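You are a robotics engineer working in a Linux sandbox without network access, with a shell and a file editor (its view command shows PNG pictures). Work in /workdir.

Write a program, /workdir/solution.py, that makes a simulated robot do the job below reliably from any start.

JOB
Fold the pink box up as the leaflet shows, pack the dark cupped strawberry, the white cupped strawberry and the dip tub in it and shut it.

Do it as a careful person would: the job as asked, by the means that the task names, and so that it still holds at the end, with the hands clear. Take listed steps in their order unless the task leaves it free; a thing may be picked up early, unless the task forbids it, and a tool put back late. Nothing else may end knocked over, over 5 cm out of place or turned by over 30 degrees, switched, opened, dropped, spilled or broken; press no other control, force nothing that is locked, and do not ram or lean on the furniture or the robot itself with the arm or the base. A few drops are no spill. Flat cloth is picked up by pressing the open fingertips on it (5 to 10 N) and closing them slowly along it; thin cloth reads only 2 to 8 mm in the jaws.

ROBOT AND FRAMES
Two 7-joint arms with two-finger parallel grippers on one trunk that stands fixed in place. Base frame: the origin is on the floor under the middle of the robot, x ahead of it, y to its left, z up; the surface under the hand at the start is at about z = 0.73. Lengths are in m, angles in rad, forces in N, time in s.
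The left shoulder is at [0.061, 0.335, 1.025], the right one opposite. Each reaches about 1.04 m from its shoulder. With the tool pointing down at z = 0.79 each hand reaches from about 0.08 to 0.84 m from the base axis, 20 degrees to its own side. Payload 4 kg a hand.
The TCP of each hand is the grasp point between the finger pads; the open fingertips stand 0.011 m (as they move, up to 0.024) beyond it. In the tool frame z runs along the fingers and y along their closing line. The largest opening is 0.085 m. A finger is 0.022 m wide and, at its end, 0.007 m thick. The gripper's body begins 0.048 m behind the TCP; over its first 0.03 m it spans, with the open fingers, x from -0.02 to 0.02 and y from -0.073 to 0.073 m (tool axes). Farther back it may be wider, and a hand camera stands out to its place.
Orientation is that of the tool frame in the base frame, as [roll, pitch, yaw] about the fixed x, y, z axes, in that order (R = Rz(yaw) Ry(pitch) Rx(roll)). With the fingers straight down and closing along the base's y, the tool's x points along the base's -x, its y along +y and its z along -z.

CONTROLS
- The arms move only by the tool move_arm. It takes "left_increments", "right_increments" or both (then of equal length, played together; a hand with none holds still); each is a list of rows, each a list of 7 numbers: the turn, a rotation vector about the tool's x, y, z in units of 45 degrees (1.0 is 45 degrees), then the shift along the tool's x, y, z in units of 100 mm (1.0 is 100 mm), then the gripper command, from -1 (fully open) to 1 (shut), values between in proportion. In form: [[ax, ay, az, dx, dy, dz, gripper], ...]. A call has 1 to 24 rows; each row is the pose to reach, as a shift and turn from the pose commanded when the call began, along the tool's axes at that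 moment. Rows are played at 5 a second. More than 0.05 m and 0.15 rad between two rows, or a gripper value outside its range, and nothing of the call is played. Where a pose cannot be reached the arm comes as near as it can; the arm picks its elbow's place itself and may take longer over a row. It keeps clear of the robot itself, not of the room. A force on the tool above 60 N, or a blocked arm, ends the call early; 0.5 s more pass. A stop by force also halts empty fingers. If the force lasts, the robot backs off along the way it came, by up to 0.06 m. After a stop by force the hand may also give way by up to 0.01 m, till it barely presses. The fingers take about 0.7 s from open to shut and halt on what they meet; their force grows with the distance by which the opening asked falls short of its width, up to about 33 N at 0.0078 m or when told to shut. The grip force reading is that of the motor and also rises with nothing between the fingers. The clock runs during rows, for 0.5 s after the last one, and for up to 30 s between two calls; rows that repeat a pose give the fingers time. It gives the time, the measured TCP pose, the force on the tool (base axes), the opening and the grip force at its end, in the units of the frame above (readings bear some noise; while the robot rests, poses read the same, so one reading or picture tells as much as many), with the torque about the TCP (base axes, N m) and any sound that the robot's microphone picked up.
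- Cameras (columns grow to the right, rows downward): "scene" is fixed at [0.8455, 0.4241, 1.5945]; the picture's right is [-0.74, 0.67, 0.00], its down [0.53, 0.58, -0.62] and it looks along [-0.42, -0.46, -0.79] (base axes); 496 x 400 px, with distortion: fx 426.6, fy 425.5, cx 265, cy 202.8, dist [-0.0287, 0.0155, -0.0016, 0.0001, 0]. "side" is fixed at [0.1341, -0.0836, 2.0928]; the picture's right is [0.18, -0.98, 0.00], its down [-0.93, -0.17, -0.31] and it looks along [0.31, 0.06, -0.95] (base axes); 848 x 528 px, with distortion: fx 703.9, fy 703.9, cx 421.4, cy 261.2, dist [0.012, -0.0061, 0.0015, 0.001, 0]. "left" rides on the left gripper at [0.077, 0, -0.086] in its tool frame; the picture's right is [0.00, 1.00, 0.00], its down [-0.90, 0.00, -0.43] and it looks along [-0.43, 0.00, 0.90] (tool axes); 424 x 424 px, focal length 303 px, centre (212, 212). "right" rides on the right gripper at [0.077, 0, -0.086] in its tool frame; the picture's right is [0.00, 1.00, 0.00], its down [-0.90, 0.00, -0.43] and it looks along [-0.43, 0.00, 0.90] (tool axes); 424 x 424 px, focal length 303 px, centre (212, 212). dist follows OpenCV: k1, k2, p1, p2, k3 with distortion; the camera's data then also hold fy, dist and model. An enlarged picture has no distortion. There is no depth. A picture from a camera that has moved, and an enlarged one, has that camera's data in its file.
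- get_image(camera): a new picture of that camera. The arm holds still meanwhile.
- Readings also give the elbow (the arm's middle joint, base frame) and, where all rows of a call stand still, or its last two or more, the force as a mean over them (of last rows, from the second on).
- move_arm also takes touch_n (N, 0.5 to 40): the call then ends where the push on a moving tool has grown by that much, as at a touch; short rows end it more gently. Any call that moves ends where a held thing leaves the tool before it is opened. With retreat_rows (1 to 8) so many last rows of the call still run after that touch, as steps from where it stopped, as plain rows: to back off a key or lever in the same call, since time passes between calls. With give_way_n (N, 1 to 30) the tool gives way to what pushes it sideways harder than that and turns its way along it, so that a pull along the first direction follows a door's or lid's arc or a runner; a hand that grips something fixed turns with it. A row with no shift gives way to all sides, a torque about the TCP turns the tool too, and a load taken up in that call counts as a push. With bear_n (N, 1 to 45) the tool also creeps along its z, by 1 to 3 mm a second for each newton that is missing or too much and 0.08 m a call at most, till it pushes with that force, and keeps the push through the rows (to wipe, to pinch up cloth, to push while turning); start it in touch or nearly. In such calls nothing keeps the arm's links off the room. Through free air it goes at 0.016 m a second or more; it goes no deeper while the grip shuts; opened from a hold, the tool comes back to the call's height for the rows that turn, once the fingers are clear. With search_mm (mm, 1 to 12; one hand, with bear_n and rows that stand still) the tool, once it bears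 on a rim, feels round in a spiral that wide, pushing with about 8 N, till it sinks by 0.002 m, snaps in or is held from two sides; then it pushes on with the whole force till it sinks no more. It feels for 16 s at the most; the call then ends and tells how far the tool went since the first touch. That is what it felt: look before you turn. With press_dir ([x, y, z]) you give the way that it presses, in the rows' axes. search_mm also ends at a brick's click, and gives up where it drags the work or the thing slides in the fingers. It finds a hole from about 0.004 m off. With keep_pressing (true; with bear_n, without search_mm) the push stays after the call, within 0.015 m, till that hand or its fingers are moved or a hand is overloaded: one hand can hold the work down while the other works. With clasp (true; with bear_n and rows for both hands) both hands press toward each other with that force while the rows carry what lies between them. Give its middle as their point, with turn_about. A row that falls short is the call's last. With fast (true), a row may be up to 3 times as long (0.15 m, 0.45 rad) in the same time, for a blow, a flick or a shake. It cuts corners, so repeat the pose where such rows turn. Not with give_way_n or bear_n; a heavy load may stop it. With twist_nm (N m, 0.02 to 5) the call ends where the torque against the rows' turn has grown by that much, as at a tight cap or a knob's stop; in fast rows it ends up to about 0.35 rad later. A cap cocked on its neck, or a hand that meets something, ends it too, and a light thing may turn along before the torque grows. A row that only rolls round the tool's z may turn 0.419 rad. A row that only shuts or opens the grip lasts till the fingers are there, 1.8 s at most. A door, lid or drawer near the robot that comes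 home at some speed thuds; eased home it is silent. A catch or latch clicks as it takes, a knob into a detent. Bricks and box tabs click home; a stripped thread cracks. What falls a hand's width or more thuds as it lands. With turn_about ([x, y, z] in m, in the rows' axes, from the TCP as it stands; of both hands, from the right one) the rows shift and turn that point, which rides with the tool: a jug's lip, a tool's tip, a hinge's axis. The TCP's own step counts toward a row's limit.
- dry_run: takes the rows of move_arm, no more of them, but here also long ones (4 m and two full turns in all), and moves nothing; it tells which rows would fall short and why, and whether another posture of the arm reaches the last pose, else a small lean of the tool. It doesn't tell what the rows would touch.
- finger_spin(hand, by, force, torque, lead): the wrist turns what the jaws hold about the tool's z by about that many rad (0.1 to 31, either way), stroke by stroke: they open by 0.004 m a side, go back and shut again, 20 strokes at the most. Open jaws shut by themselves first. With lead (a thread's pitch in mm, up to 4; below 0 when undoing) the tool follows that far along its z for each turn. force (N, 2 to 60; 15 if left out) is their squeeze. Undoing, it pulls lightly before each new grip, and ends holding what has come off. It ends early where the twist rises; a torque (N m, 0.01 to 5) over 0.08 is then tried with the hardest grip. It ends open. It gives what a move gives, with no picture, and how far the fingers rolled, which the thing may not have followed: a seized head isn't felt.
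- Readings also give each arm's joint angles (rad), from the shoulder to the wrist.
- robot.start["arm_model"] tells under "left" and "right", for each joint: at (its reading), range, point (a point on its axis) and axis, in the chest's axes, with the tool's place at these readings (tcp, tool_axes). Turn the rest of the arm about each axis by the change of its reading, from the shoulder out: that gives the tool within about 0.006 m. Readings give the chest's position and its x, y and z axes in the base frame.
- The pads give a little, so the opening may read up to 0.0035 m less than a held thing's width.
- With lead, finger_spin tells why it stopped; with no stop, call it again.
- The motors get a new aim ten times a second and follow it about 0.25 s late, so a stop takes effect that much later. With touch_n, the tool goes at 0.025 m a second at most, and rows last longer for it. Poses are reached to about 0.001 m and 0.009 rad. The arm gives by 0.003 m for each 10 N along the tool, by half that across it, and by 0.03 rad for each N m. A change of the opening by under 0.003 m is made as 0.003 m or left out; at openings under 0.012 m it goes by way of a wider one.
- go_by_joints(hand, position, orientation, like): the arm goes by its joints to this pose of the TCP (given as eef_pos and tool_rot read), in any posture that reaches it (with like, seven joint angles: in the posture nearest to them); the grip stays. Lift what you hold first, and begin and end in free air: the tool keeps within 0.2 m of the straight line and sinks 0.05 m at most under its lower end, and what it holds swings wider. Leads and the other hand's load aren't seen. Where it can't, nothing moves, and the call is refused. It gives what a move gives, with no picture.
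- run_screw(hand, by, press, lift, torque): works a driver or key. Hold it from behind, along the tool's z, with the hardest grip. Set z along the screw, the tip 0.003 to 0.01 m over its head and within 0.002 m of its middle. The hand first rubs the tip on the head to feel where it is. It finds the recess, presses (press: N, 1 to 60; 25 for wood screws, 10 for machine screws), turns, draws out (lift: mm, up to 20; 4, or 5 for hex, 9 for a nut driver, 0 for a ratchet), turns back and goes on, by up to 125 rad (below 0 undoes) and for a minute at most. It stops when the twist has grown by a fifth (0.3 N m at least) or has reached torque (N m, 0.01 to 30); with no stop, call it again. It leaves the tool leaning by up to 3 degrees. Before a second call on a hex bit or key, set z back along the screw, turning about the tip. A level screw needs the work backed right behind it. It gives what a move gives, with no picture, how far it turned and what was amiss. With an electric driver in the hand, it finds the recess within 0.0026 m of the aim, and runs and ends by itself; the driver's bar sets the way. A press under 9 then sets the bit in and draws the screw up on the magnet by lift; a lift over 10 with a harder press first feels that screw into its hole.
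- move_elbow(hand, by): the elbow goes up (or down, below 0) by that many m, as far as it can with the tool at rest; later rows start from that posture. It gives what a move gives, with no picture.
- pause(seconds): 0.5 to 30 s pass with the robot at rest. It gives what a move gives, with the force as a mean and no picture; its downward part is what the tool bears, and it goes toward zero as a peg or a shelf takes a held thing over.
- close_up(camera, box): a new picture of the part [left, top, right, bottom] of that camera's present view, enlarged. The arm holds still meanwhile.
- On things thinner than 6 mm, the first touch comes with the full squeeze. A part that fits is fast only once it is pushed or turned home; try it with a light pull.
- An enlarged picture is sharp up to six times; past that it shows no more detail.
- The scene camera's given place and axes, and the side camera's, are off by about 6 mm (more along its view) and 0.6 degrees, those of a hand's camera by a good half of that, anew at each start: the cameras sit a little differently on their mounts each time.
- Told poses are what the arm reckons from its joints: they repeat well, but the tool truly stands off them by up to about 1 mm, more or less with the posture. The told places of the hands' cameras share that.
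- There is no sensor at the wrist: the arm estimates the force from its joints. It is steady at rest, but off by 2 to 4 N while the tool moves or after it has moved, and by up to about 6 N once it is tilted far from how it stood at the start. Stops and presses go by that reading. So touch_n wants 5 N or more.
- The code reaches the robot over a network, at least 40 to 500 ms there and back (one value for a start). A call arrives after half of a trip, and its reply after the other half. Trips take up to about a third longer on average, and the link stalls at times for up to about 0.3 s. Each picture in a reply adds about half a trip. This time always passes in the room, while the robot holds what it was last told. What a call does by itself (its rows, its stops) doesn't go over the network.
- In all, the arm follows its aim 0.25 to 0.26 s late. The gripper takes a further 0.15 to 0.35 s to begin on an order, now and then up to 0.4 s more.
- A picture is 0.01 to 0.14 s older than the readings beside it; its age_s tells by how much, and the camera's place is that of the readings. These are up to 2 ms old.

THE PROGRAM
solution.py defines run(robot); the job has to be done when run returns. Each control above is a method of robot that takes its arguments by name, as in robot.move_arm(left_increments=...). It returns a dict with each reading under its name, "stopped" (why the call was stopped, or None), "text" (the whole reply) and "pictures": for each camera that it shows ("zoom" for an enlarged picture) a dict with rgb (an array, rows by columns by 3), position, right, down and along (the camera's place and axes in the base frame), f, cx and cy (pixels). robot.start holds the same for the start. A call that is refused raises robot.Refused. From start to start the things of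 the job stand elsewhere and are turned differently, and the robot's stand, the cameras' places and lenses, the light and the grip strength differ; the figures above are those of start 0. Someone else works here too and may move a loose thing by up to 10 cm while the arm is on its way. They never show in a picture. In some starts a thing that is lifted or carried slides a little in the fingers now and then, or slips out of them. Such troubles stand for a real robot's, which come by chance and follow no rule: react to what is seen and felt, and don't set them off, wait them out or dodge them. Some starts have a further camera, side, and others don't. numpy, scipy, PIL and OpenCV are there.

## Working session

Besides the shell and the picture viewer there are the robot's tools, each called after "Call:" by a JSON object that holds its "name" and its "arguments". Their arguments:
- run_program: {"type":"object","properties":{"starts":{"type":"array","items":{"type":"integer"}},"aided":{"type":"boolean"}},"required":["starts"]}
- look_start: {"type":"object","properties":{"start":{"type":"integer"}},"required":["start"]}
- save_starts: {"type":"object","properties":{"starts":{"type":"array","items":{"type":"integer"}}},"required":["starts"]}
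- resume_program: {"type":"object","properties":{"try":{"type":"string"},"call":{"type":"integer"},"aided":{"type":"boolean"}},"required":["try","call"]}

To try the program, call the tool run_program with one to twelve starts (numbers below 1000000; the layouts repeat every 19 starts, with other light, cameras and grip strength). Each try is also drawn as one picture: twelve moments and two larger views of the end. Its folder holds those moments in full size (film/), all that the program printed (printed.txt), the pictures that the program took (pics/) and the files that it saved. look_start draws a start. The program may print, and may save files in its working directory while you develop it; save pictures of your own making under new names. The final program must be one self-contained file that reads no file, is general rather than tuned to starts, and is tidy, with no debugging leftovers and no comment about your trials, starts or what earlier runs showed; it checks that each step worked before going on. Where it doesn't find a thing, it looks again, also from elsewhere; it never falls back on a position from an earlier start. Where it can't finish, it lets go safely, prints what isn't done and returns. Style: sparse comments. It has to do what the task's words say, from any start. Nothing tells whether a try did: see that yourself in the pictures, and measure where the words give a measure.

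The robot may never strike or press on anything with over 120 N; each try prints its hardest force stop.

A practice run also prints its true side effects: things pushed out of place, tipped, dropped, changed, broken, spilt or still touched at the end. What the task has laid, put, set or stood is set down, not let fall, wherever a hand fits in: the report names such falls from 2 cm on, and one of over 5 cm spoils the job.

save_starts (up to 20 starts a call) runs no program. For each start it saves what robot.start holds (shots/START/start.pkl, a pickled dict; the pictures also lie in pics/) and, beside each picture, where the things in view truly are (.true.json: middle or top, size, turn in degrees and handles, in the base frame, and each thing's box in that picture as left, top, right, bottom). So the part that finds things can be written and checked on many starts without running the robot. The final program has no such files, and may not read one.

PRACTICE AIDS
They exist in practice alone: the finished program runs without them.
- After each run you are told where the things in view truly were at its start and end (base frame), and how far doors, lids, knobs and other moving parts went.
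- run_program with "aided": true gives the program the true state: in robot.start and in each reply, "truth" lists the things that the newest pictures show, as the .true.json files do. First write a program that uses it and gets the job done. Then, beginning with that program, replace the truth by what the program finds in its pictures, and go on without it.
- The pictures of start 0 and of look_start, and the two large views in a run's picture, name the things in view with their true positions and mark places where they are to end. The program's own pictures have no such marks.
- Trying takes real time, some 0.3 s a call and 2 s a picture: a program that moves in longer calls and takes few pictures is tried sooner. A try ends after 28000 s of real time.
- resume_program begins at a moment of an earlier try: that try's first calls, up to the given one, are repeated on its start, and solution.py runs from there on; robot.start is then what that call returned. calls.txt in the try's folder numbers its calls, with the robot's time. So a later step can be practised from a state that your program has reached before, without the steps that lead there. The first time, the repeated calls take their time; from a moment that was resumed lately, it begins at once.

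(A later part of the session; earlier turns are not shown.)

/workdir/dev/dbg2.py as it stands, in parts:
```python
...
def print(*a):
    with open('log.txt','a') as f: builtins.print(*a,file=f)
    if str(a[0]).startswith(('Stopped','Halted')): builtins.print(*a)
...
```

Call:
{"name": "run_program", "arguments": {"starts": [808202,653458,25348,872662,726423,416386,794858,335977,540715,905545]}}

```text
start 808202: the program ran to its end; ended at 637 s after 294 calls; force stops 0; side effects: none; picture: runs/102_start808202/film.png
truly, at the start (base frame, m): pink box middle [0.447, 0.103, 0.731], turned 0.0 degrees; dark cupped strawberry middle [0.536, -0.287, 0.752], turned -135.0 degrees; pink box inside top [0.447, 0.105, 0.733], turned 0.0 degrees; white cupped strawberry middle [0.585, -0.237, 0.752], turned -135.0 degrees; dip tub middle [0.634, -0.187, 0.749], turned 135.0 degrees; pink box back wall middle [0.448, 0.204, 0.731], turned to -0.0 degrees (shut 90.0, open 0.0); order tray middle [0.585, -0.237, 0.735], turned 135.0 degrees; pink box left back ear middle [0.332, 0.205, 0.731], turned to 0.0 degrees (shut 90.0, open 0.0); pink box left side middle [0.331, 0.104, 0.731], turned to 0.0 degrees (shut 90.0, open 0.0); pink box lid middle [0.449, 0.3, 0.731], turned to 0.0 degrees (shut 90.0, open 0.0); pink box right back ear middle [0.564, 0.203, 0.731], turned to 0.0 degrees (shut 90.0, open 0.0); pink box right side middle [0.564, 0.102, 0.731], turned to 0.0 degrees (shut 90.0, open 0.0); pink box left lid wing middle [0.343, 0.304, 0.731], turned to 0.0 degrees (shut 90.0, open 0.0); pink box front wall middle [0.447, 0.002, 0.731], turned to -0.0 degrees (shut 90.0, open 0.0); pink box inner wall middle [0.446, -0.054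, 0.731], turned to 0.0 degrees (shut 90.0, open 0.0); pink box right lid wing middle [0.554, 0.303, 0.731], turned to 0.0 degrees (shut 90.0, open 0.0)
truly, at the end (base frame, m): pink box middle [0.446, 0.097, 0.731], turned -2.0 degrees; dark cupped strawberry middle [0.496, 0.11, 0.751], turned -96.0 degrees; pink box inside top [0.446, 0.099, 0.733], turned -2.0 degrees; white cupped strawberry middle [0.396, 0.113, 0.751], turned -95.0 degrees; dip tub middle [0.445, 0.084, 0.748], turned 174.0 degrees; order tray middle [0.585, -0.237, 0.735], turned 135.0 degrees; pink box back wall middle [0.448, 0.173, 0.756], turned to 90.5 degrees (shut 90.0, open 0.0); pink box left back ear middle [0.384, 0.172, 0.755], turned to 90.9 degrees (shut 90.0, open 0.0); pink box lid middle [0.446, 0.102, 0.779], turned to 90.5 degrees (shut 90.0, open 0.0); pink box left lid wing middle [0.358, 0.102, 0.76], turned to 88.1 degrees (shut 90.0, open 0.0); pink box left side middle [0.355, 0.1, 0.756], turned to 91.1 degrees (shut 90.0, open 0.0); pink box right lid wing middle [0.533, 0.096, 0.76], turned to 87.9 degrees (shut 90.0, open 0.0); pink box right side middle [0.537, 0.094, 0.756], turned to 89.9 degrees (shut 90.0, open 0.0)
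truly, parts that move: pink box back wall turns from 90 (shut) to 0 (open) degrees: -0 at the start, -0 to 90.5 on the way, 90.5 at the end; pink box left back ear turns from 90 (shut) to 0 (open) degrees: 0 at the start, -75.7 to 158 on the way, 90.9 at the end; pink box left side turns from 90 (shut) to 0 (open) degrees: 0 at the start, 0 to 160.2 on the way, 91.1 at the end; pink box lid turns from 90 (shut) to 0 (open) degrees: 0 at the start, -0.3 to 90.5 on the way, 90.5 at the end; pink box right back ear turns from 90 (shut) to 0 (open) degrees: 0 at the start, -76.7 to 158.1 on the way, 90.2 at the end; pink box right side turns from 90 (shut) to 0 (open) degrees: 0 at the start, 0 to 160.4 on the way, 89.9 at the end; pink box left lid wing turns from 90 (shut) to 0 (open) degrees: 0 at the start, 0 to 112.9 on the way, 88.1 at the end; pink box front wall turns from 90 (shut) to 0 (open) degrees: -0 at the start, -0 to 90.5 on the way, 89.4 at the end

start 653458: the program ran to its end; ended at 808 s after 321 calls; force stops 0; side effects: none; picture: runs/102_start653458/film.png
truly, at the start (base frame, m): pink box middle [0.41, 0.06, 0.731], turned 5.0 degrees; dark cupped strawberry middle [0.526, -0.262, 0.752], turned -9.0 degrees; pink box inside top [0.41, 0.062, 0.733], turned 5.0 degrees; white cupped strawberry middle [0.457, -0.251, 0.752], turned -9.0 degrees; dip tub middle [0.388, -0.241, 0.749], turned -99.0 degrees; order tray middle [0.457, -0.252, 0.735], turned -99.0 degrees; pink box right side middle [0.526, 0.071, 0.731], turned to 0.0 degrees (shut 90.0, open 0.0); pink box right back ear middle [0.516, 0.171, 0.731], turned to 0.0 degrees (shut 90.0, open 0.0); box leaflet middle [0.763, 0.093, 0.863], turned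 -71.0 degrees; pink box back wall middle [0.401, 0.161, 0.731], turned to -0.0 degrees (shut 90.0, open 0.0); pink box right front ear middle [0.535, -0.031, 0.731], turned to -0.0 degrees (shut 90.0, open 0.0); pink box right lid wing middle [0.497, 0.269, 0.731], turned to 0.0 degrees (shut 90.0, open 0.0); pink box lid middle [0.392, 0.256, 0.731], turned to 0.0 degrees (shut 90.0, open 0.0); pink box front wall middle [0.42, -0.041, 0.731], turned to -0.0 degrees (shut 90.0, open 0.0); pink box wall top middle [0.422, -0.069, 0.731], turned to -0.0 degrees (shut 90.0, open 0.0); pink box inner wall middle [0.425, -0.096, 0.731], turned to -0.0 degrees (shut 90.0, open 0.0)
truly, at the end (base frame, m): pink box middle [0.428, 0.043, 0.731], turned -3.0 degrees; dark cupped strawberry middle [0.477, 0.056, 0.751], turned 86.0 degrees; pink box inside top [0.428, 0.045, 0.733], turned -3.0 degrees; white cupped strawberry middle [0.378, 0.061, 0.751], turned 86.0 degrees; dip tub middle [0.425, 0.032, 0.748], turned -62.0 degrees; order tray middle [0.457, -0.252, 0.735], turned -99.0 degrees; pink box back wall middle [0.432, 0.119, 0.756], turned to 90.5 degrees (shut 90.0, open 0.0); pink box left back ear middle [0.368, 0.119, 0.755], turned to 91.5 degrees (shut 90.0, open 0.0); pink box right back ear middle [0.495, 0.113, 0.755], turned to 90.5 degrees (shut 90.0, open 0.0); pink box wall top middle [0.424, -0.03, 0.781], turned to 90.1 degrees (shut 90.0, open 0.0); pink box right front ear middle [0.485, -0.033, 0.755], turned to 89.6 degrees (shut 90.0, open 0.0); pink box front wall middle [0.424, -0.034, 0.756], turned to 89.4 degrees (shut 90.0, open 0.0); pink box inner wall middle [0.424, -0.026, 0.756], turned to 89.0 degrees (shut 90.0, open 0.0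); pink box lid flap middle [0.424, -0.023, 0.756], turned to 89.2 degrees (shut 90.0, open 0.0)
truly, parts that move: pink box right side turns from 90 (shut) to 0 (open) degrees: 0 at the start, 0 to 160.5 on the way, 91.1 at the end; pink box right back ear turns from 90 (shut) to 0 (open) degrees: 0 at the start, -77.1 to 158.4 on the way, 90.5 at the end; pink box back wall turns from 90 (shut) to 0 (open) degrees: -0 at the start, -0 to 90.6 on the way, 90.5 at the end; pink box right front ear turns from 90 (shut) to 0 (open) degrees: -0 at the start, -77.1 to 157.2 on the way, 89.6 at the end; pink box right lid wing turns from 90 (shut) to 0 (open) degrees: 0 at the start, 0 to 100 on the way, 88 at the end; pink box lid turns from 90 (shut) to 0 (open) degrees: 0 at the start, -0.3 to 91.1 on the way, 91.1 at the end; pink box front wall turns from 90 (shut) to 0 (open) degrees: -0 at the start, -0 to 90.6 on the way, 89.4 at the end; pink box wall top turns from 90 (shut) to 0 (open) degrees: -0 at the start, -0 to 98 on the way, 90.1 at the end

start 25348: the program ran to its end; ended at 845 s after 315 calls; force stops 0; side effects: none; picture: runs/102_start25348/film.png
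truly, at the start (base frame, m): pink box middle [0.351, 0.08, 0.731], turned 2.0 degrees; dark cupped strawberry middle [0.317, -0.325, 0.752], turned -175.0 degrees; pink box inside top [0.351, 0.081, 0.733], turned 2.0 degrees; white cupped strawberry middle [0.387, -0.318, 0.752], turned -175.0 degrees; dip tub middle [0.457, -0.312, 0.749], turned 95.0 degrees; pink box front wall middle [0.355, -0.022, 0.731], turned to -0.0 degrees (shut 90.0, open 0.0); pink box wall top middle [0.356, -0.049, 0.731], turned to -0.0 degrees (shut 90.0, open 0.0); pink box inner wall middle [0.357, -0.077, 0.731], turned to -0.0 degrees (shut 90.0, open 0.0); pink box right front ear middle [0.471, -0.019, 0.731], turned to -0.0 degrees (shut 90.0, open 0.0); pink box right side middle [0.467, 0.084, 0.731], turned to 0.0 degrees (shut 90.0, open 0.0); pink box left front ear middle [0.239, -0.027, 0.731], turned to -0.0 degrees (shut 90.0, open 0.0); pink box left side middle [0.235, 0.076, 0.731], turned to 0.0 degrees (shut 90.0, open 0.0); order tray middle [0.387, -0.318, 0.735], turned 95.0 degrees; pink box back wall middle [0.348, 0.181, 0.731], turned to -0.0 degrees (shut 90.0, open 0.0); pink box right back ear middle [0.464, 0.185, 0.731], turned to 0.0 degrees (shut 90.0, open 0.0); pink box left back ear middle [0.232, 0.176, 0.731], turned to 0.0 degrees (shut 90.0, open 0.0)
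truly, at the end (base frame, m): pink box middle [0.386, 0.019, 0.731], turned -9.0 degrees; dark cupped strawberry middle [0.439, 0.027, 0.751], turned -101.0 degrees; pink box inside top [0.386, 0.021, 0.733], turned -9.0 degrees; white cupped strawberry middle [0.34, 0.044, 0.751], turned -102.0 degrees; dip tub middle [0.387, 0.009, 0.748], turned 97.0 degrees; order tray middle [0.387, -0.318, 0.735], turned 95.0 degrees; pink box right front ear middle [0.436, -0.063, 0.756], turned to 89.6 degrees (shut 90.0, open 0.0); pink box wall top middle [0.374, -0.053, 0.78], turned to 93.5 degrees (shut 90.0, open 0.0); pink box back wall middle [0.398, 0.095, 0.756], turned to 90.5 degrees (shut 90.0, open 0.0); pink box left back ear middle [0.335, 0.102, 0.755], turned to 90.8 degrees (shut 90.0, open 0.0); pink box front wall middle [0.373, -0.056, 0.756], turned to 89.4 degrees (shut 90.0, open 0.0); pink box inner wall middle [0.375, -0.049, 0.756], turned to 85.6 degrees (shut 90.0, open 0.0); pink box lid flap middle [0.375, -0.046, 0.757], turned to 89.3 degrees (shut 90.0, open 0.0); pink box right back ear middle [0.461, 0.08, 0.756], turned to 92.3 degrees (shut 90.0, open 0.0)
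truly, parts that move: pink box front wall turns from 90 (shut) to 0 (open) degrees: -0 at the start, -0 to 90.5 on the way, 89.4 at the end; pink box wall top turns from 90 (shut) to 0 (open) degrees: -0 at the start, -0 to 98 on the way, 93.5 at the end; pink box inner wall turns from 90 (shut) to 0 (open) degrees: -0 at the start, -1.3 to 109 on the way, 85.6 at the end; pink box right front ear turns from 90 (shut) to 0 (open) degrees: -0 at the start, -77.2 to 159.5 on the way, 89.6 at the end; pink box right side turns from 90 (shut) to 0 (open) degrees: 0 at the start, 0 to 160.5 on the way, 89.6 at the end; pink box left front ear turns from 90 (shut) to 0 (open) degrees: -0 at the start, -78.9 to 159.9 on the way, 89.6 at the end; pink box left side turns from 90 (shut) to 0 (open) degrees: 0 at the start, 0 to 161.1 on the way, 91.3 at the end; pink box back wall turns from 90 (shut) to 0 (open) degrees: -0 at the start, -0 to 90.6 on the way, 90.5 at the end

start 872662: the program ran to its end; ended at 681 s after 297 calls; force stops 0; side effects: none; picture: runs/102_start872662/film.png
truly, at the start (base frame, m): pink box middle [0.513, 0.109, 0.731], turned -2.0 degrees; dark cupped strawberry middle [0.663, -0.223, 0.752], turned -4.0 degrees; pink box inside top [0.513, 0.111, 0.733], turned -2.0 degrees; white cupped strawberry middle [0.593, -0.218, 0.752], turned -4.0 degrees; dip tub middle [0.523, -0.213, 0.749], turned -94.0 degrees; pink box left side middle [0.396, 0.113, 0.731], turned to 0.0 degrees (shut 90.0, open 0.0); order tray middle [0.593, -0.219, 0.735], turned -94.0 degrees; pink box left back ear middle [0.4, 0.214, 0.731], turned to 0.0 degrees (shut 90.0, open 0.0); pink box back wall middle [0.516, 0.21,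 0.731], turned to -0.0 degrees (shut 90.0, open 0.0); pink box left front ear middle [0.393, 0.011, 0.731], turned to -0.0 degrees (shut 90.0, open 0.0); pink box front wall middle [0.509, 0.008, 0.731], turned to -0.0 degrees (shut 90.0, open 0.0); pink box wall top middle [0.508, -0.02, 0.731], turned to -0.0 degrees (shut 90.0, open 0.0); pink box left lid wing middle [0.414, 0.313, 0.731], turned to 0.0 degrees (shut 90.0, open 0.0); pink box right side middle [0.629, 0.105, 0.731], turned to 0.0 degrees (shut 90.0, open 0.0); pink box inner wall middle [0.507, -0.047, 0.731], turned to 0.0 degrees (shut 90.0, open 0.0); pink box lid middle [0.52, 0.306, 0.731], turned to 0.0 degrees (shut 90.0, open 0.0)
truly, at the end (base frame, m): pink box middle [0.512, 0.1, 0.731], turned -1.0 degrees; dark cupped strawberry middle [0.563, 0.114, 0.751], turned 87.0 degrees; pink box inside top [0.512, 0.101, 0.733], turned -1.0 degrees; white cupped strawberry middle [0.456, 0.115, 0.751], turned 88.0 degrees; dip tub middle [0.513, 0.089, 0.748], turned -56.0 degrees; order tray middle [0.593, -0.219, 0.735], turned -94.0 degrees; pink box left back ear middle [0.45, 0.174, 0.755], turned to 91.3 degrees (shut 90.0, open 0.0); pink box back wall middle [0.513, 0.176, 0.756], turned to 90.5 degrees (shut 90.0, open 0.0); pink box right back ear middle [0.577, 0.172, 0.756], turned to 90.1 degrees (shut 90.0, open 0.0); pink box lid middle [0.512, 0.104, 0.779], turned to 91.0 degrees (shut 90.0, open 0.0); pink box left lid wing middle [0.424, 0.104, 0.76], turned to 88.1 degrees (shut 90.0, open 0.0); pink box left side middle [0.421, 0.102, 0.756], turned to 91.2 degrees (shut 90.0, open 0.0)
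truly, parts that move: pink box left side turns from 90 (shut) to 0 (open) degrees: 0 at the start, 0 to 161.2 on the way, 91.2 at the end; pink box left back ear turns from 90 (shut) to 0 (open) degrees: 0 at the start, -78.9 to 160.6 on the way, 91.3 at the end; pink box back wall turns from 90 (shut) to 0 (open) degrees: -0 at the start, -0 to 90.5 on the way, 90.5 at the end; pink box left front ear turns from 90 (shut) to 0 (open) degrees: -0 at the start, -78.9 to 159.5 on the way, 89.6 at the end; pink box front wall turns from 90 (shut) to 0 (open) degrees: -0 at the start, -0 to 90.6 on the way, 89.4 at the end; pink box wall top turns from 90 (shut) to 0 (open) degrees: -0 at the start, -0 to 92 on the way, 86.7 at the end; pink box left lid wing turns from 90 (shut) to 0 (open) degrees: 0 at the start, 0 to 113.1 on the way, 88.1 at the end; pink box right side turns from 90 (shut) to 0 (open) degrees: 0 at the start, 0 to 160.5 on the way, 90.8 at the end

start 726423: the program ran to its end; ended at 744 s after 290 calls; force stops 0; side effects: none; picture: runs/102_start726423/film.png
truly, at the start (base frame, m): pink box middle [0.476, 0.107, 0.731], turned 4.0 degrees; dark cupped strawberry middle [0.436, -0.187, 0.752], turned 83.0 degrees; pink box inside top [0.475, 0.109, 0.733], turned 4.0 degrees; white cupped strawberry middle [0.428, -0.256, 0.752], turned 83.0 degrees; dip tub middle [0.42, -0.326, 0.749], turned -7.0 degrees; pink box back wall middle [0.468, 0.208, 0.731], turned to -0.0 degrees (shut 90.0, open 0.0); pink box right back ear middle [0.584, 0.216, 0.731], turned to 0.0 degrees (shut 90.0, open 0.0); pink box right side middle [0.591, 0.116, 0.731], turned to 0.0 degrees (shut 90.0, open 0.0); pink box lid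 middle [0.461, 0.304, 0.731], turned to 0.0 degrees (shut 90.0, open 0.0); pink box right lid wing middle [0.566, 0.315, 0.731], turned to 0.0 degrees (shut 90.0, open 0.0); order tray middle [0.428, -0.256, 0.735], turned -7.0 degrees; pink box front wall middle [0.483, 0.006, 0.731], turned to -0.0 degrees (shut 90.0, open 0.0); pink box left back ear middle [0.352, 0.199, 0.731], turned to 0.0 degrees (shut 90.0, open 0.0); pink box left side middle [0.36, 0.098, 0.731], turned to -0.0 degrees (shut 90.0, open 0.0); pink box right front ear middle [0.599, 0.014, 0.731], turned to -0.0 degrees (shut 90.0, open 0.0); pink box wall top middle [0.485, -0.022, 0.731], turned to -0.0 degrees (shut 90.0, open 0.0)
truly, at the end (base frame, m): pink box middle [0.474, 0.105, 0.731], turned 3.0 degrees; dark cupped strawberry middle [0.524, 0.122, 0.751], turned 91.0 degrees; pink box inside top [0.474, 0.106, 0.733], turned 3.0 degrees; white cupped strawberry middle [0.425, 0.117, 0.751], turned 91.0 degrees; dip tub middle [0.475, 0.093, 0.748], turned 10.0 degrees; order tray middle [0.428, -0.256, 0.735], turned -7.0 degrees; pink box back wall middle [0.471, 0.181, 0.756], turned to 90.5 degrees (shut 90.0, open 0.0); pink box left back ear middle [0.407, 0.174, 0.755], turned to 90.9 degrees (shut 90.0, open 0.0); pink box right back ear middle [0.534, 0.181, 0.755], turned to 90.4 degrees (shut 90.0, open 0.0); pink box lid middle [0.474, 0.109, 0.779], turned to 91.1 degrees (shut 90.0, open 0.0); pink box left lid wing middle [0.387, 0.102, 0.76], turned to 88.1 degrees (shut 90.0, open 0.0); pink box left side middle [0.383, 0.1, 0.756], turned to 91.1 degrees (shut 90.0, open 0.0); pink box right lid wing middle [0.562, 0.111, 0.76], turned to 88.0 degrees (shut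 90.0, open 0.0); pink box right side middle [0.565, 0.109, 0.756], turned to 91.1 degrees (shut 90.0, open 0.0)
truly, parts that move: pink box back wall turns from 90 (shut) to 0 (open) degrees: -0 at the start, -0 to 90.5 on the way, 90.5 at the end; pink box right back ear turns from 90 (shut) to 0 (open) degrees: 0 at the start, -77.3 to 157.6 on the way, 90.4 at the end; pink box right side turns from 90 (shut) to 0 (open) degrees: 0 at the start, 0 to 160.5 on the way, 91.1 at the end; pink box lid turns from 90 (shut) to 0 (open) degrees: 0 at the start, -0.4 to 91.1 on the way, 91.1 at the end; pink box right lid wing turns from 90 (shut) to 0 (open) degrees: 0 at the start, 0 to 100.1 on the way, 88 at the end; pink box front wall turns from 90 (shut) to 0 (open) degrees: -0 at the start, -0 to 90.5 on the way, 89.4 at the end; pink box left back ear turns from 90 (shut) to 0 (open) degrees: 0 at the start, -76.3 to 158.4 on the way, 90.9 at the end; pink box left side turns from 90 (shut) to 0 (open) degrees: -0 at the start, -0 to 160.2 on the way, 91.1 at the end

start 416386: the program ran to its end; ended at 725 s after 288 calls; force stops 0; side effects: none; picture: runs/102_start416386/film.png
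truly, at the start (base frame, m): pink box middle [0.477, 0.069, 0.731], turned -11.0 degrees; dark cupped strawberry middle [0.386, -0.203, 0.752], turned 148.0 degrees; pink box inside top [0.477, 0.07, 0.733], turned -11.0 degrees; white cupped strawberry middle [0.445, -0.24, 0.752], turned 148.0 degrees; dip tub middle [0.505, -0.277, 0.749], turned 58.0 degrees; order tray middle [0.445, -0.24, 0.735], turned 58.0 degrees; pink box left side middle [0.363, 0.091, 0.731], turned to 0.0 degrees (shut 90.0, open 0.0); pink box left front ear middle [0.343, -0.009, 0.731], turned to -0.0 degrees (shut 90.0, open 0.0); pink box front wall middle [0.457, -0.031, 0.731], turned to -0.0 degrees (shut 90.0, open 0.0); pink box wall top middle [0.452, -0.058, 0.731], turned to -0.0 degrees (shut 90.0, open 0.0); pink box left back ear middle [0.383, 0.19, 0.731], turned to 0.0 degrees (shut 90.0, open 0.0); pink box inner wall middle [0.446, -0.085, 0.731], turned to 0.0 degrees (shut 90.0, open 0.0); pink box back wall middle [0.496, 0.168, 0.731], turned to -0.0 degrees (shut 90.0, open 0.0); pink box right side middle [0.591, 0.046, 0.731], turned to 0.0 degrees (shut 90.0, open 0.0); pink box right front ear middle [0.571, -0.055, 0.731], turned to -0.0 degrees (shut 90.0, open 0.0); pink box left lid wing middle [0.412, 0.286, 0.731], turned to 0.0 degrees (shut 90.0, open 0.0)
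truly, at the end (base frame, m): pink box middle [0.476, 0.061, 0.731], turned -12.0 degrees; dark cupped strawberry middle [0.53, 0.066, 0.751], turned -103.0 degrees; pink box inside top [0.477, 0.063, 0.733], turned -12.0 degrees; white cupped strawberry middle [0.431, 0.088, 0.751], turned -104.0 degrees; dip tub middle [0.478, 0.051, 0.748], turned 93.0 degrees; order tray middle [0.445, -0.24, 0.735], turned 58.0 degrees; pink box left back ear middle [0.429, 0.146, 0.755], turned to 90.9 degrees (shut 90.0, open 0.0); pink box back wall middle [0.492, 0.136, 0.756], turned to 90.5 degrees (shut 90.0, open 0.0); pink box right back ear middle [0.554, 0.12, 0.755], turned to 90.2 degrees (shut 90.0, open 0.0); pink box left lid wing middle [0.391, 0.082, 0.76], turned to 88.0 degrees (shut 90.0, open 0.0); pink box left side middle [0.387, 0.08, 0.756], turned to 91.1 degrees (shut 90.0, open 0.0); pink box lid middle [0.477, 0.066, 0.779], turned to 91.0 degrees (shut 90.0, open 0.0); pink box wall top middle [0.461, -0.01, 0.781], turned to 90.4 degrees (shut 90.0, open 0.0); pink box right front ear middle [0.522, -0.023, 0.756], turned to 89.6 degrees (shut 90.0, open 0.0)
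truly, parts that move: pink box left side turns from 90 (shut) to 0 (open) degrees: 0 at the start, 0 to 160.9 on the way, 91.1 at the end; pink box left front ear turns from 90 (shut) to 0 (open) degrees: -0 at the start, -78.1 to 160 on the way, 89.6 at the end; pink box front wall turns from 90 (shut) to 0 (open) degrees: -0 at the start, -0 to 90.5 on the way, 89.4 at the end; pink box wall top turns from 90 (shut) to 0 (open) degrees: -0 at the start, -0 to 98.2 on the way, 90.4 at the end; pink box left back ear turns from 90 (shut) to 0 (open) degrees: 0 at the start, -78.1 to 158.8 on the way, 90.9 at the end; pink box inner wall turns from 90 (shut) to 0 (open) degrees: 0 at the start, -1.6 to 108.9 on the way, 88.7 at the end; pink box back wall turns from 90 (shut) to 0 (open) degrees: -0 at the start, -0 to 90.5 on the way, 90.5 at the end; pink box right side turns from 90 (shut) to 0 (open) degrees: 0 at the start, 0 to 160.6 on the way, 91 at the end

start 794858: the program ran to its end; ended at 812 s after 312 calls; force stops 0; side effects: none; picture: runs/102_start794858/film.png
truly, at the start (base frame, m): pink box middle [0.54, 0.007, 0.731], turned 12.0 degrees; dark cupped strawberry middle [0.673, -0.204, 0.752], turned 103.0 degrees; pink box inside top [0.54, 0.009, 0.733], turned 12.0 degrees; white cupped strawberry middle [0.688, -0.272, 0.752], turned 103.0 degrees; dip tub middle [0.704, -0.34, 0.749], turned 13.0 degrees; pink box left back ear middle [0.407, 0.083, 0.731], turned to 0.0 degrees (shut 90.0, open 0.0); pink box left side middle [0.427, -0.016, 0.731], turned to -0.0 degrees (shut 90.0, open 0.0); pink box left front ear middle [0.447, -0.117, 0.731], turned to -0.0 degrees (shut 90.0, open 0.0); pink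 box inner wall middle [0.572, -0.146, 0.731], turned to -0.0 degrees (shut 90.0, open 0.0); pink box wall top middle [0.566, -0.119, 0.731], turned to -0.0 degrees (shut 90.0, open 0.0); pink box left lid wing middle [0.397, 0.182, 0.731], turned to 0.0 degrees (shut 90.0, open 0.0); pink box back wall middle [0.52, 0.106, 0.731], turned to -0.0 degrees (shut 90.0, open 0.0); pink box front wall middle [0.561, -0.092, 0.731], turned to -0.0 degrees (shut 90.0, open 0.0); order tray middle [0.689, -0.272, 0.735], turned 13.0 degrees; pink box lid middle [0.501, 0.2, 0.731], turned to 0.0 degrees (shut 90.0, open 0.0); pink box right front ear middle [0.675, -0.07, 0.731], turned to -0.0 degrees (shut 90.0, open 0.0)
truly, at the end (base frame, m): pink box middle [0.536, 0.07, 0.731], turned 4.0 degrees; dark cupped strawberry middle [0.586, 0.088, 0.751], turned 93.0 degrees; pink box inside top [0.536, 0.071, 0.733], turned 4.0 degrees; white cupped strawberry middle [0.486, 0.082, 0.751], turned 93.0 degrees; dip tub middle [0.538, 0.059, 0.748], turned 73.0 degrees; order tray middle [0.689, -0.272, 0.735], turned 13.0 degrees; pink box left back ear middle [0.467, 0.137, 0.755], turned to 91.0 degrees (shut 90.0, open 0.0); pink box back wall middle [0.53, 0.146, 0.756], turned to 90.5 degrees (shut 90.0, open 0.0); pink box right back ear middle [0.594, 0.147, 0.755], turned to 90.5 degrees (shut 90.0, open 0.0); pink box lid middle [0.536, 0.074, 0.778], turned to 91.5 degrees (shut 90.0, open 0.0); pink box left lid wing middle [0.448, 0.065, 0.759], turned to 88.0 degrees (shut 90.0, open 0.0)
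truly, parts that move: pink box left back ear turns from 90 (shut) to 0 (open) degrees: 0 at the start, -78 to 158.5 on the way, 91 at the end; pink box left side turns from 90 (shut) to 0 (open) degrees: -0 at the start, -0 to 160.7 on the way, 91.1 at the end; pink box left front ear turns from 90 (shut) to 0 (open) degrees: -0 at the start, -78 to 159.8 on the way, 89.6 at the end; pink box inner wall turns from 90 (shut) to 0 (open) degrees: -0 at the start, -0.7 to 109 on the way, 91 at the end; pink box wall top turns from 90 (shut) to 0 (open) degrees: -0 at the start, -0.9 to 97.7 on the way, 88.2 at the end; pink box left lid wing turns from 90 (shut) to 0 (open) degrees: 0 at the start, 0 to 111.3 on the way, 88 at the end; pink box back wall turns from 90 (shut) to 0 (open) degrees: -0 at the start, -0 to 90.5 on the way, 90.5 at the end; pink box front wall turns from 90 (shut) to 0 (open) degrees: -0 at the start, -0 to 90.6 on the way, 89.4 at the end

start 335977: the program ran to its end; ended at 666 s after 292 calls; force stops 0; side effects: none; picture: runs/102_start335977/film.png
truly, at the start (base frame, m): pink box middle [0.491, 0.044, 0.731], turned 12.0 degrees; dark cupped strawberry middle [0.613, -0.218, 0.752], turned 55.0 degrees; pink box inside top [0.491, 0.046, 0.733], turned 12.0 degrees; white cupped strawberry middle [0.573, -0.275, 0.752], turned 55.0 degrees; dip tub middle [0.533, -0.333, 0.749], turned -35.0 degrees; order tray middle [0.573, -0.275, 0.735], turned -35.0 degrees; pink box back wall middle [0.47, 0.143, 0.731], turned to -0.0 degrees (shut 90.0, open 0.0); pink box left side middle [0.377, 0.02, 0.731], turned to -0.0 degrees (shut 90.0, open 0.0); pink box left back ear middle [0.357, 0.119, 0.731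], turned to 0.0 degrees (shut 90.0, open 0.0); pink box front wall middle [0.512, -0.055, 0.731], turned to -0.0 degrees (shut 90.0, open 0.0); pink box right side middle [0.605, 0.068, 0.731], turned to 0.0 degrees (shut 90.0, open 0.0); pink box right back ear middle [0.584, 0.166, 0.731], turned to 0.0 degrees (shut 90.0, open 0.0); pink box lid middle [0.45, 0.237, 0.731], turned to 0.0 degrees (shut 90.0, open 0.0); pink box left front ear middle [0.399, -0.08, 0.731], turned to -0.0 degrees (shut 90.0, open 0.0); pink box wall top middle [0.518, -0.082, 0.731], turned to -0.0 degrees (shut 90.0, open 0.0); pink box left lid wing middle [0.346, 0.218, 0.731], turned to 0.0 degrees (shut 90.0, open 0.0)
truly, at the end (base frame, m): pink box middle [0.51, 0.054, 0.731], turned 7.0 degrees; dark cupped strawberry middle [0.559, 0.075, 0.751], turned 97.0 degrees; pink box inside top [0.51, 0.056, 0.733], turned 7.0 degrees; white cupped strawberry middle [0.459, 0.064, 0.751], turned 94.0 degrees; dip tub middle [0.513, 0.043, 0.748], turned 26.0 degrees; order tray middle [0.573, -0.275, 0.735], turned -35.0 degrees; pink box back wall middle [0.502, 0.13, 0.756], turned to 90.5 degrees (shut 90.0, open 0.0); pink box left back ear middle [0.439, 0.119, 0.755], turned to 90.1 degrees (shut 90.0, open 0.0); pink box right back ear middle [0.565, 0.134, 0.756], turned to 91.2 degrees (shut 90.0, open 0.0); pink box wall top middle [0.519, -0.019, 0.78], turned to 93.5 degrees (shut 90.0, open 0.0); pink box left front ear middle [0.458, -0.026, 0.755], turned to 89.6 degrees (shut 90.0, open 0.0); pink box front wall middle [0.519, -0.022, 0.756], turned to 89.4 degrees (shut 90.0, open 0.0); pink box lid middle [0.51, 0.058, 0.779], turned to 90.9 degrees (shut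 90.0, open 0.0)
truly, parts that move: pink box back wall turns from 90 (shut) to 0 (open) degrees: -0 at the start, -0 to 90.5 on the way, 90.5 at the end; pink box left side turns from 90 (shut) to 0 (open) degrees: -0 at the start, -0 to 160.6 on the way, 91.3 at the end; pink box left back ear turns from 90 (shut) to 0 (open) degrees: 0 at the start, -77.3 to 157.8 on the way, 90.1 at the end; pink box front wall turns from 90 (shut) to 0 (open) degrees: -0 at the start, -0 to 90.5 on the way, 89.4 at the end; pink box right side turns from 90 (shut) to 0 (open) degrees: 0 at the start, 0 to 160.4 on the way, 90.4 at the end; pink box right back ear turns from 90 (shut) to 0 (open) degrees: 0 at the start, -77 to 158.8 on the way, 91.2 at the end; pink box lid turns from 90 (shut) to 0 (open) degrees: 0 at the start, -0.4 to 90.9 on the way, 90.9 at the end; pink box left front ear turns from 90 (shut) to 0 (open) degrees: -0 at the start, -77.3 to 159.3 on the way, 89.6 at the end

start 540715: the program ran to its end; ended at 664 s after 304 calls; force stops 0; side effects: none; picture: runs/102_start540715/film.png
truly, at the start (base frame, m): pink box middle [0.445, -0.084, 0.731], turned -12.0 degrees; dark cupped strawberry middle [0.453, -0.358, 0.752], turned -9.0 degrees; pink box inside top [0.445, -0.082, 0.733], turned -12.0 degrees; white cupped strawberry middle [0.384, -0.346, 0.752], turned -9.0 degrees; dip tub middle [0.315, -0.335, 0.749], turned -99.0 degrees; pink box left back ear middle [0.353, 0.04, 0.731], turned to 0.0 degrees (shut 90.0, open 0.0); pink box left side middle [0.332, -0.059, 0.731], turned to 0.0 degrees (shut 90.0, open 0.0); pink box back wall middle [0.467, 0.015, 0.731], turned to -0.0 degrees (shut 90.0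, open 0.0); pink box left lid wing middle [0.385, 0.135, 0.731], turned to 0.0 degrees (shut 90.0, open 0.0); pink box lid middle [0.487, 0.109, 0.731], turned to 0.0 degrees (shut 90.0, open 0.0); pink box left front ear middle [0.31, -0.159, 0.731], turned to -0.0 degrees (shut 90.0, open 0.0); pink box front wall middle [0.423, -0.183, 0.731], turned to -0.0 degrees (shut 90.0, open 0.0); order tray middle [0.384, -0.347, 0.735], turned -99.0 degrees; pink box right back ear middle [0.58, -0.01, 0.731], turned to 0.0 degrees (shut 90.0, open 0.0); pink box right side middle [0.559, -0.108, 0.731], turned to 0.0 degrees (shut 90.0, open 0.0); pink box wall top middle [0.417, -0.21, 0.731], turned to -0.0 degrees (shut 90.0, open 0.0)
truly, at the end (base frame, m): pink box middle [0.43, -0.073, 0.731], turned -8.0 degrees; dark cupped strawberry middle [0.48, -0.066, 0.751], turned 82.0 degrees; pink box inside top [0.43, -0.071, 0.733], turned -8.0 degrees; white cupped strawberry middle [0.378, -0.053, 0.751], turned 79.0 degrees; dip tub middle [0.426, -0.084, 0.748], turned -51.0 degrees; order tray middle [0.384, -0.347, 0.735], turned -99.0 degrees; pink box wall top middle [0.42, -0.146, 0.78], turned to 92.8 degrees (shut 90.0, open 0.0); pink box right front ear middle [0.482, -0.154, 0.755], turned to 89.6 degrees (shut 90.0, open 0.0); pink box front wall middle [0.42, -0.149, 0.756], turned to 89.4 degrees (shut 90.0, open 0.0); pink box lid flap middle [0.421, -0.139, 0.759], turned to 90.3 degrees (shut 90.0, open 0.0); pink box inner wall middle [0.421, -0.142, 0.756], turned to 86.3 degrees (shut 90.0, open 0.0); pink box left front ear middle [0.359, -0.138, 0.756], turned to 89.6 degrees (shut 90.0, open 0.0); pink box lid middle [0.431, -0.068,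 0.78], turned to 90.0 degrees (shut 90.0, open 0.0); pink box right lid wing middle [0.517, -0.083, 0.761], turned to 88.1 degrees (shut 90.0, open 0.0); pink box right side middle [0.52, -0.085, 0.756], turned to 91.1 degrees (shut 90.0, open 0.0); pink box left lid wing middle [0.343, -0.06, 0.761], turned to 88.1 degrees (shut 90.0, open 0.0)
truly, parts that move: pink box left back ear turns from 90 (shut) to 0 (open) degrees: 0 at the start, -77.6 to 160.4 on the way, 91.2 at the end; pink box left side turns from 90 (shut) to 0 (open) degrees: 0 at the start, 0 to 160.7 on the way, 90.9 at the end; pink box back wall turns from 90 (shut) to 0 (open) degrees: -0 at the start, -0 to 90.5 on the way, 90.5 at the end; pink box left lid wing turns from 90 (shut) to 0 (open) degrees: 0 at the start, 0 to 108.1 on the way, 88.1 at the end; pink box lid turns from 90 (shut) to 0 (open) degrees: 0 at the start, -0.4 to 90 on the way, 90 at the end; pink box left front ear turns from 90 (shut) to 0 (open) degrees: -0 at the start, -77.6 to 159.7 on the way, 89.6 at the end; pink box front wall turns from 90 (shut) to 0 (open) degrees: -0 at the start, -0 to 90.5 on the way, 89.4 at the end; pink box right back ear turns from 90 (shut) to 0 (open) degrees: 0 at the start, -77.2 to 156.2 on the way, 90 at the end

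start 905545: the program ran to its end; ended at 657 s after 294 calls; force stops 0; side effects: none; picture: runs/102_start905545/film.png
truly, at the start (base frame, m): pink box middle [0.458, 0.055, 0.731], turned -12.0 degrees; dark cupped strawberry middle [0.362, -0.172, 0.752], turned 173.0 degrees; pink box inside top [0.458, 0.057, 0.733], turned -12.0 degrees; white cupped strawberry middle [0.431, -0.18, 0.752], turned 173.0 degrees; dip tub middle [0.501, -0.189, 0.749], turned 83.0 degrees; pink box right side middle [0.571, 0.03, 0.731], turned to 0.0 degrees (shut 90.0, open 0.0); pink box right back ear middle [0.593, 0.129, 0.731], turned to 0.0 degrees (shut 90.0, open 0.0); pink box back wall middle [0.48, 0.154, 0.731], turned to -0.0 degrees (shut 90.0, open 0.0); box leaflet middle [0.779, 0.095, 0.863], turned -96.0 degrees; pink box right front ear middle [0.55, -0.07, 0.731], turned to -0.0 degrees (shut 90.0, open 0.0); order tray middle [0.431, -0.18, 0.735], turned 83.0 degrees; pink box front wall middle [0.436, -0.044, 0.731], turned to -0.0 degrees (shut 90.0, open 0.0); pink box right lid wing middle [0.604, 0.228, 0.731], turned to 0.0 degrees (shut 90.0, open 0.0); pink box wall top middle [0.431, -0.071, 0.731], turned to -0.0 degrees (shut 90.0, open 0.0); pink box lid middle [0.5, 0.248, 0.731], turned to 0.0 degrees (shut 90.0, open 0.0); pink box left side middle [0.344, 0.08, 0.731], turned to 0.0 degrees (shut 90.0, open 0.0)
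truly, at the end (base frame, m): pink box middle [0.47, 0.059, 0.731], turned -12.0 degrees; dark cupped strawberry middle [0.522, 0.064, 0.751], turned -103.0 degrees; pink box inside top [0.47, 0.061, 0.733], turned -12.0 degrees; white cupped strawberry middle [0.423, 0.084, 0.751], turned -107.0 degrees; dip tub middle [0.467, 0.05, 0.748], turned 108.0 degrees; order tray middle [0.431, -0.18, 0.735], turned 83.0 degrees; pink box left back ear middle [0.422, 0.143, 0.755], turned to 90.9 degrees (shut 90.0, open 0.0); pink box back wall middle [0.485, 0.134, 0.756], turned to 90.5 degrees (shut 90.0, open 0.0); pink box right back ear middle [0.547, 0.118, 0.756], turned to 90.2 degrees (shut 90.0, open 0.0); pink box left lid wing middle [0.384, 0.079, 0.76], turned to 88.1 degrees (shut 90.0, open 0.0); pink box lid middle [0.471, 0.064, 0.779], turned to 90.7 degrees (shut 90.0, open 0.0); pink box wall top middle [0.455, -0.013, 0.78], turned to 91.9 degrees (shut 90.0, open 0.0); pink box left side middle [0.38, 0.078, 0.756], turned to 91.1 degrees (shut 90.0, open 0.0); pink box right front ear middle [0.515, -0.025, 0.756], turned to 89.6 degrees (shut 90.0, open 0.0)
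truly, parts that move: pink box right side turns from 90 (shut) to 0 (open) degrees: 0 at the start, 0 to 160.4 on the way, 90.9 at the end; pink box right back ear turns from 90 (shut) to 0 (open) degrees: 0 at the start, -76.9 to 157.3 on the way, 90.2 at the end; pink box back wall turns from 90 (shut) to 0 (open) degrees: -0 at the start, -0 to 90.5 on the way, 90.5 at the end; pink box right front ear turns from 90 (shut) to 0 (open) degrees: -0 at the start, -77 to 159.5 on the way, 89.6 at the end; pink box front wall turns from 90 (shut) to 0 (open) degrees: -0 at the start, -0 to 90.6 on the way, 89.4 at the end; pink box right lid wing turns from 90 (shut) to 0 (open) degrees: 0 at the start, 0 to 101.3 on the way, 88 at the end; pink box wall top turns from 90 (shut) to 0 (open) degrees: -0 at the start, -0 to 98.1 on the way, 91.9 at the end; pink box lid turns from 90 (shut) to 0 (open) degrees: 0 at the start, -0.3 to 90.7 on the way, 90.7 at the end
```

```bash
cd /workdir && cp dev/final.py dev/final_102.py && for d in runs/102_*; do echo $d $(cat $d/printed.txt); done; python3 - <<'E'
from PIL import Image
import glob
fs=sorted(glob.glob('/workdir/runs/102_*/film.png'))
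print(Image.open(fs[0]).size)
import os
print(sorted(os.listdir(os.path.dirname(fs[0])+'/film')))
E
```

```text
runs/102_start25348
runs/102_start335977
runs/102_start416386
runs/102_start540715
runs/102_start653458
runs/102_start726423
runs/102_start794858
runs/102_start808202
runs/102_start872662
runs/102_start905545
(1280, 1000)
['00_0s.png', '01_47s.png', '02_72s.png', '03_107s.png', '04_139s.png', '05_197s.png', '06_250s.png', '07_352s.png', '08_443s.png', '09_621s.png', '10_737s.png', '11_845s.png']
```

View /workdir/runs/102_start25348/film.png

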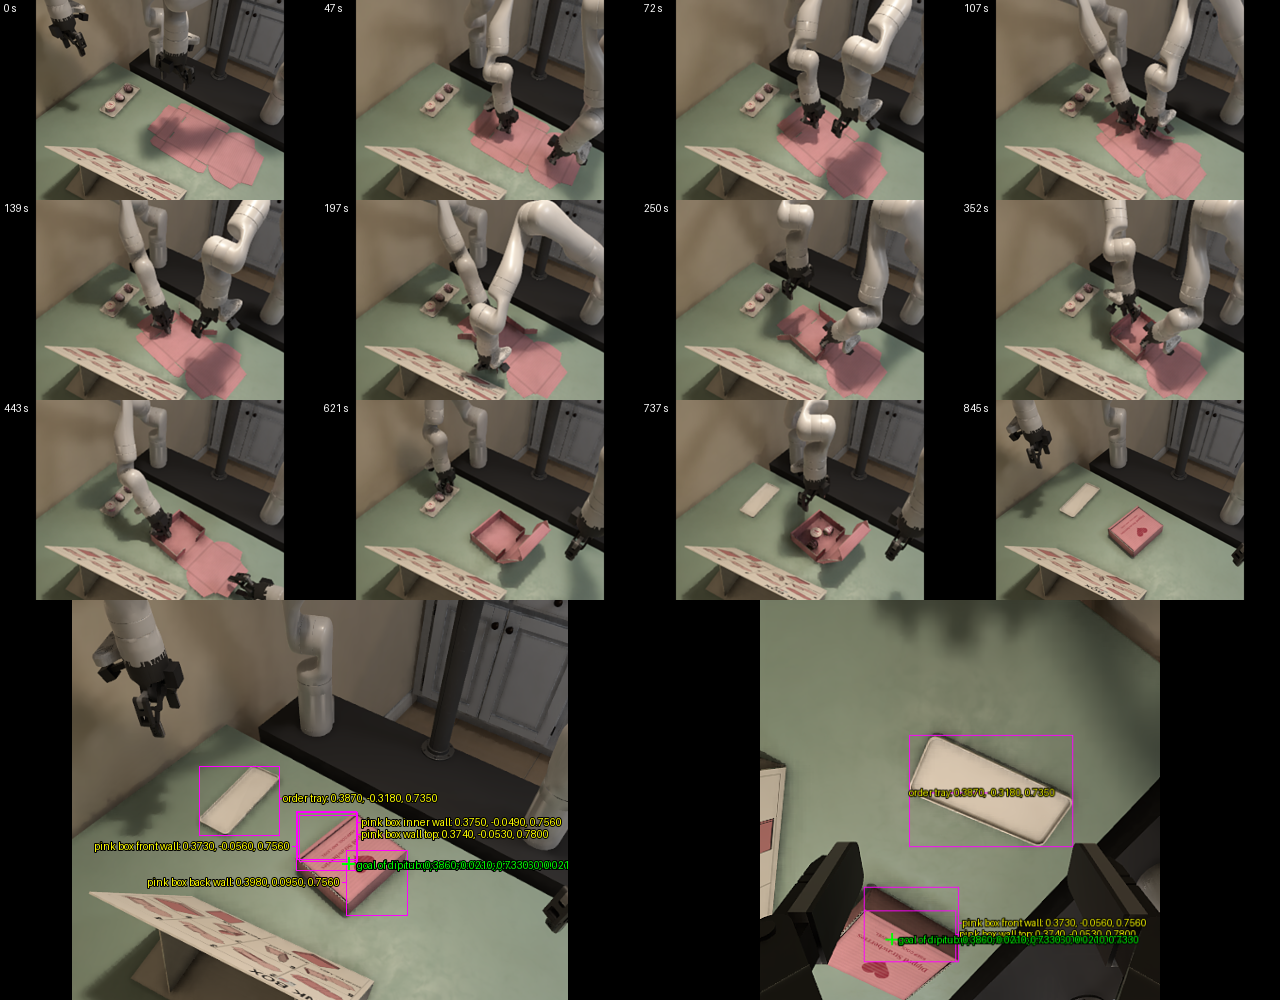

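```bash
cd /workdir && cat > dev/ends.py <<'E'
import sys,glob
from PIL import Image, ImageDraw
ds=sorted(glob.glob(f'/workdir/runs/{sys.argv[1]}_*'))
o=Image.new('RGB',(4*400,320*((len(ds)+3)//4)))
for i,d in enumerate(ds):
    im=Image.open(sorted(glob.glob(d+'/film/*.png'))[-1]).convert('RGB').resize((400,320))
    ImageDraw.Draw(im).text((4,4),d.split('start')[-1],fill='yellow'); o.paste(im,(i%4*400,i//4*320))
o.save('/tmp/ends.png')
E
python3 dev/ends.py 102
```

```text
(no output)
```

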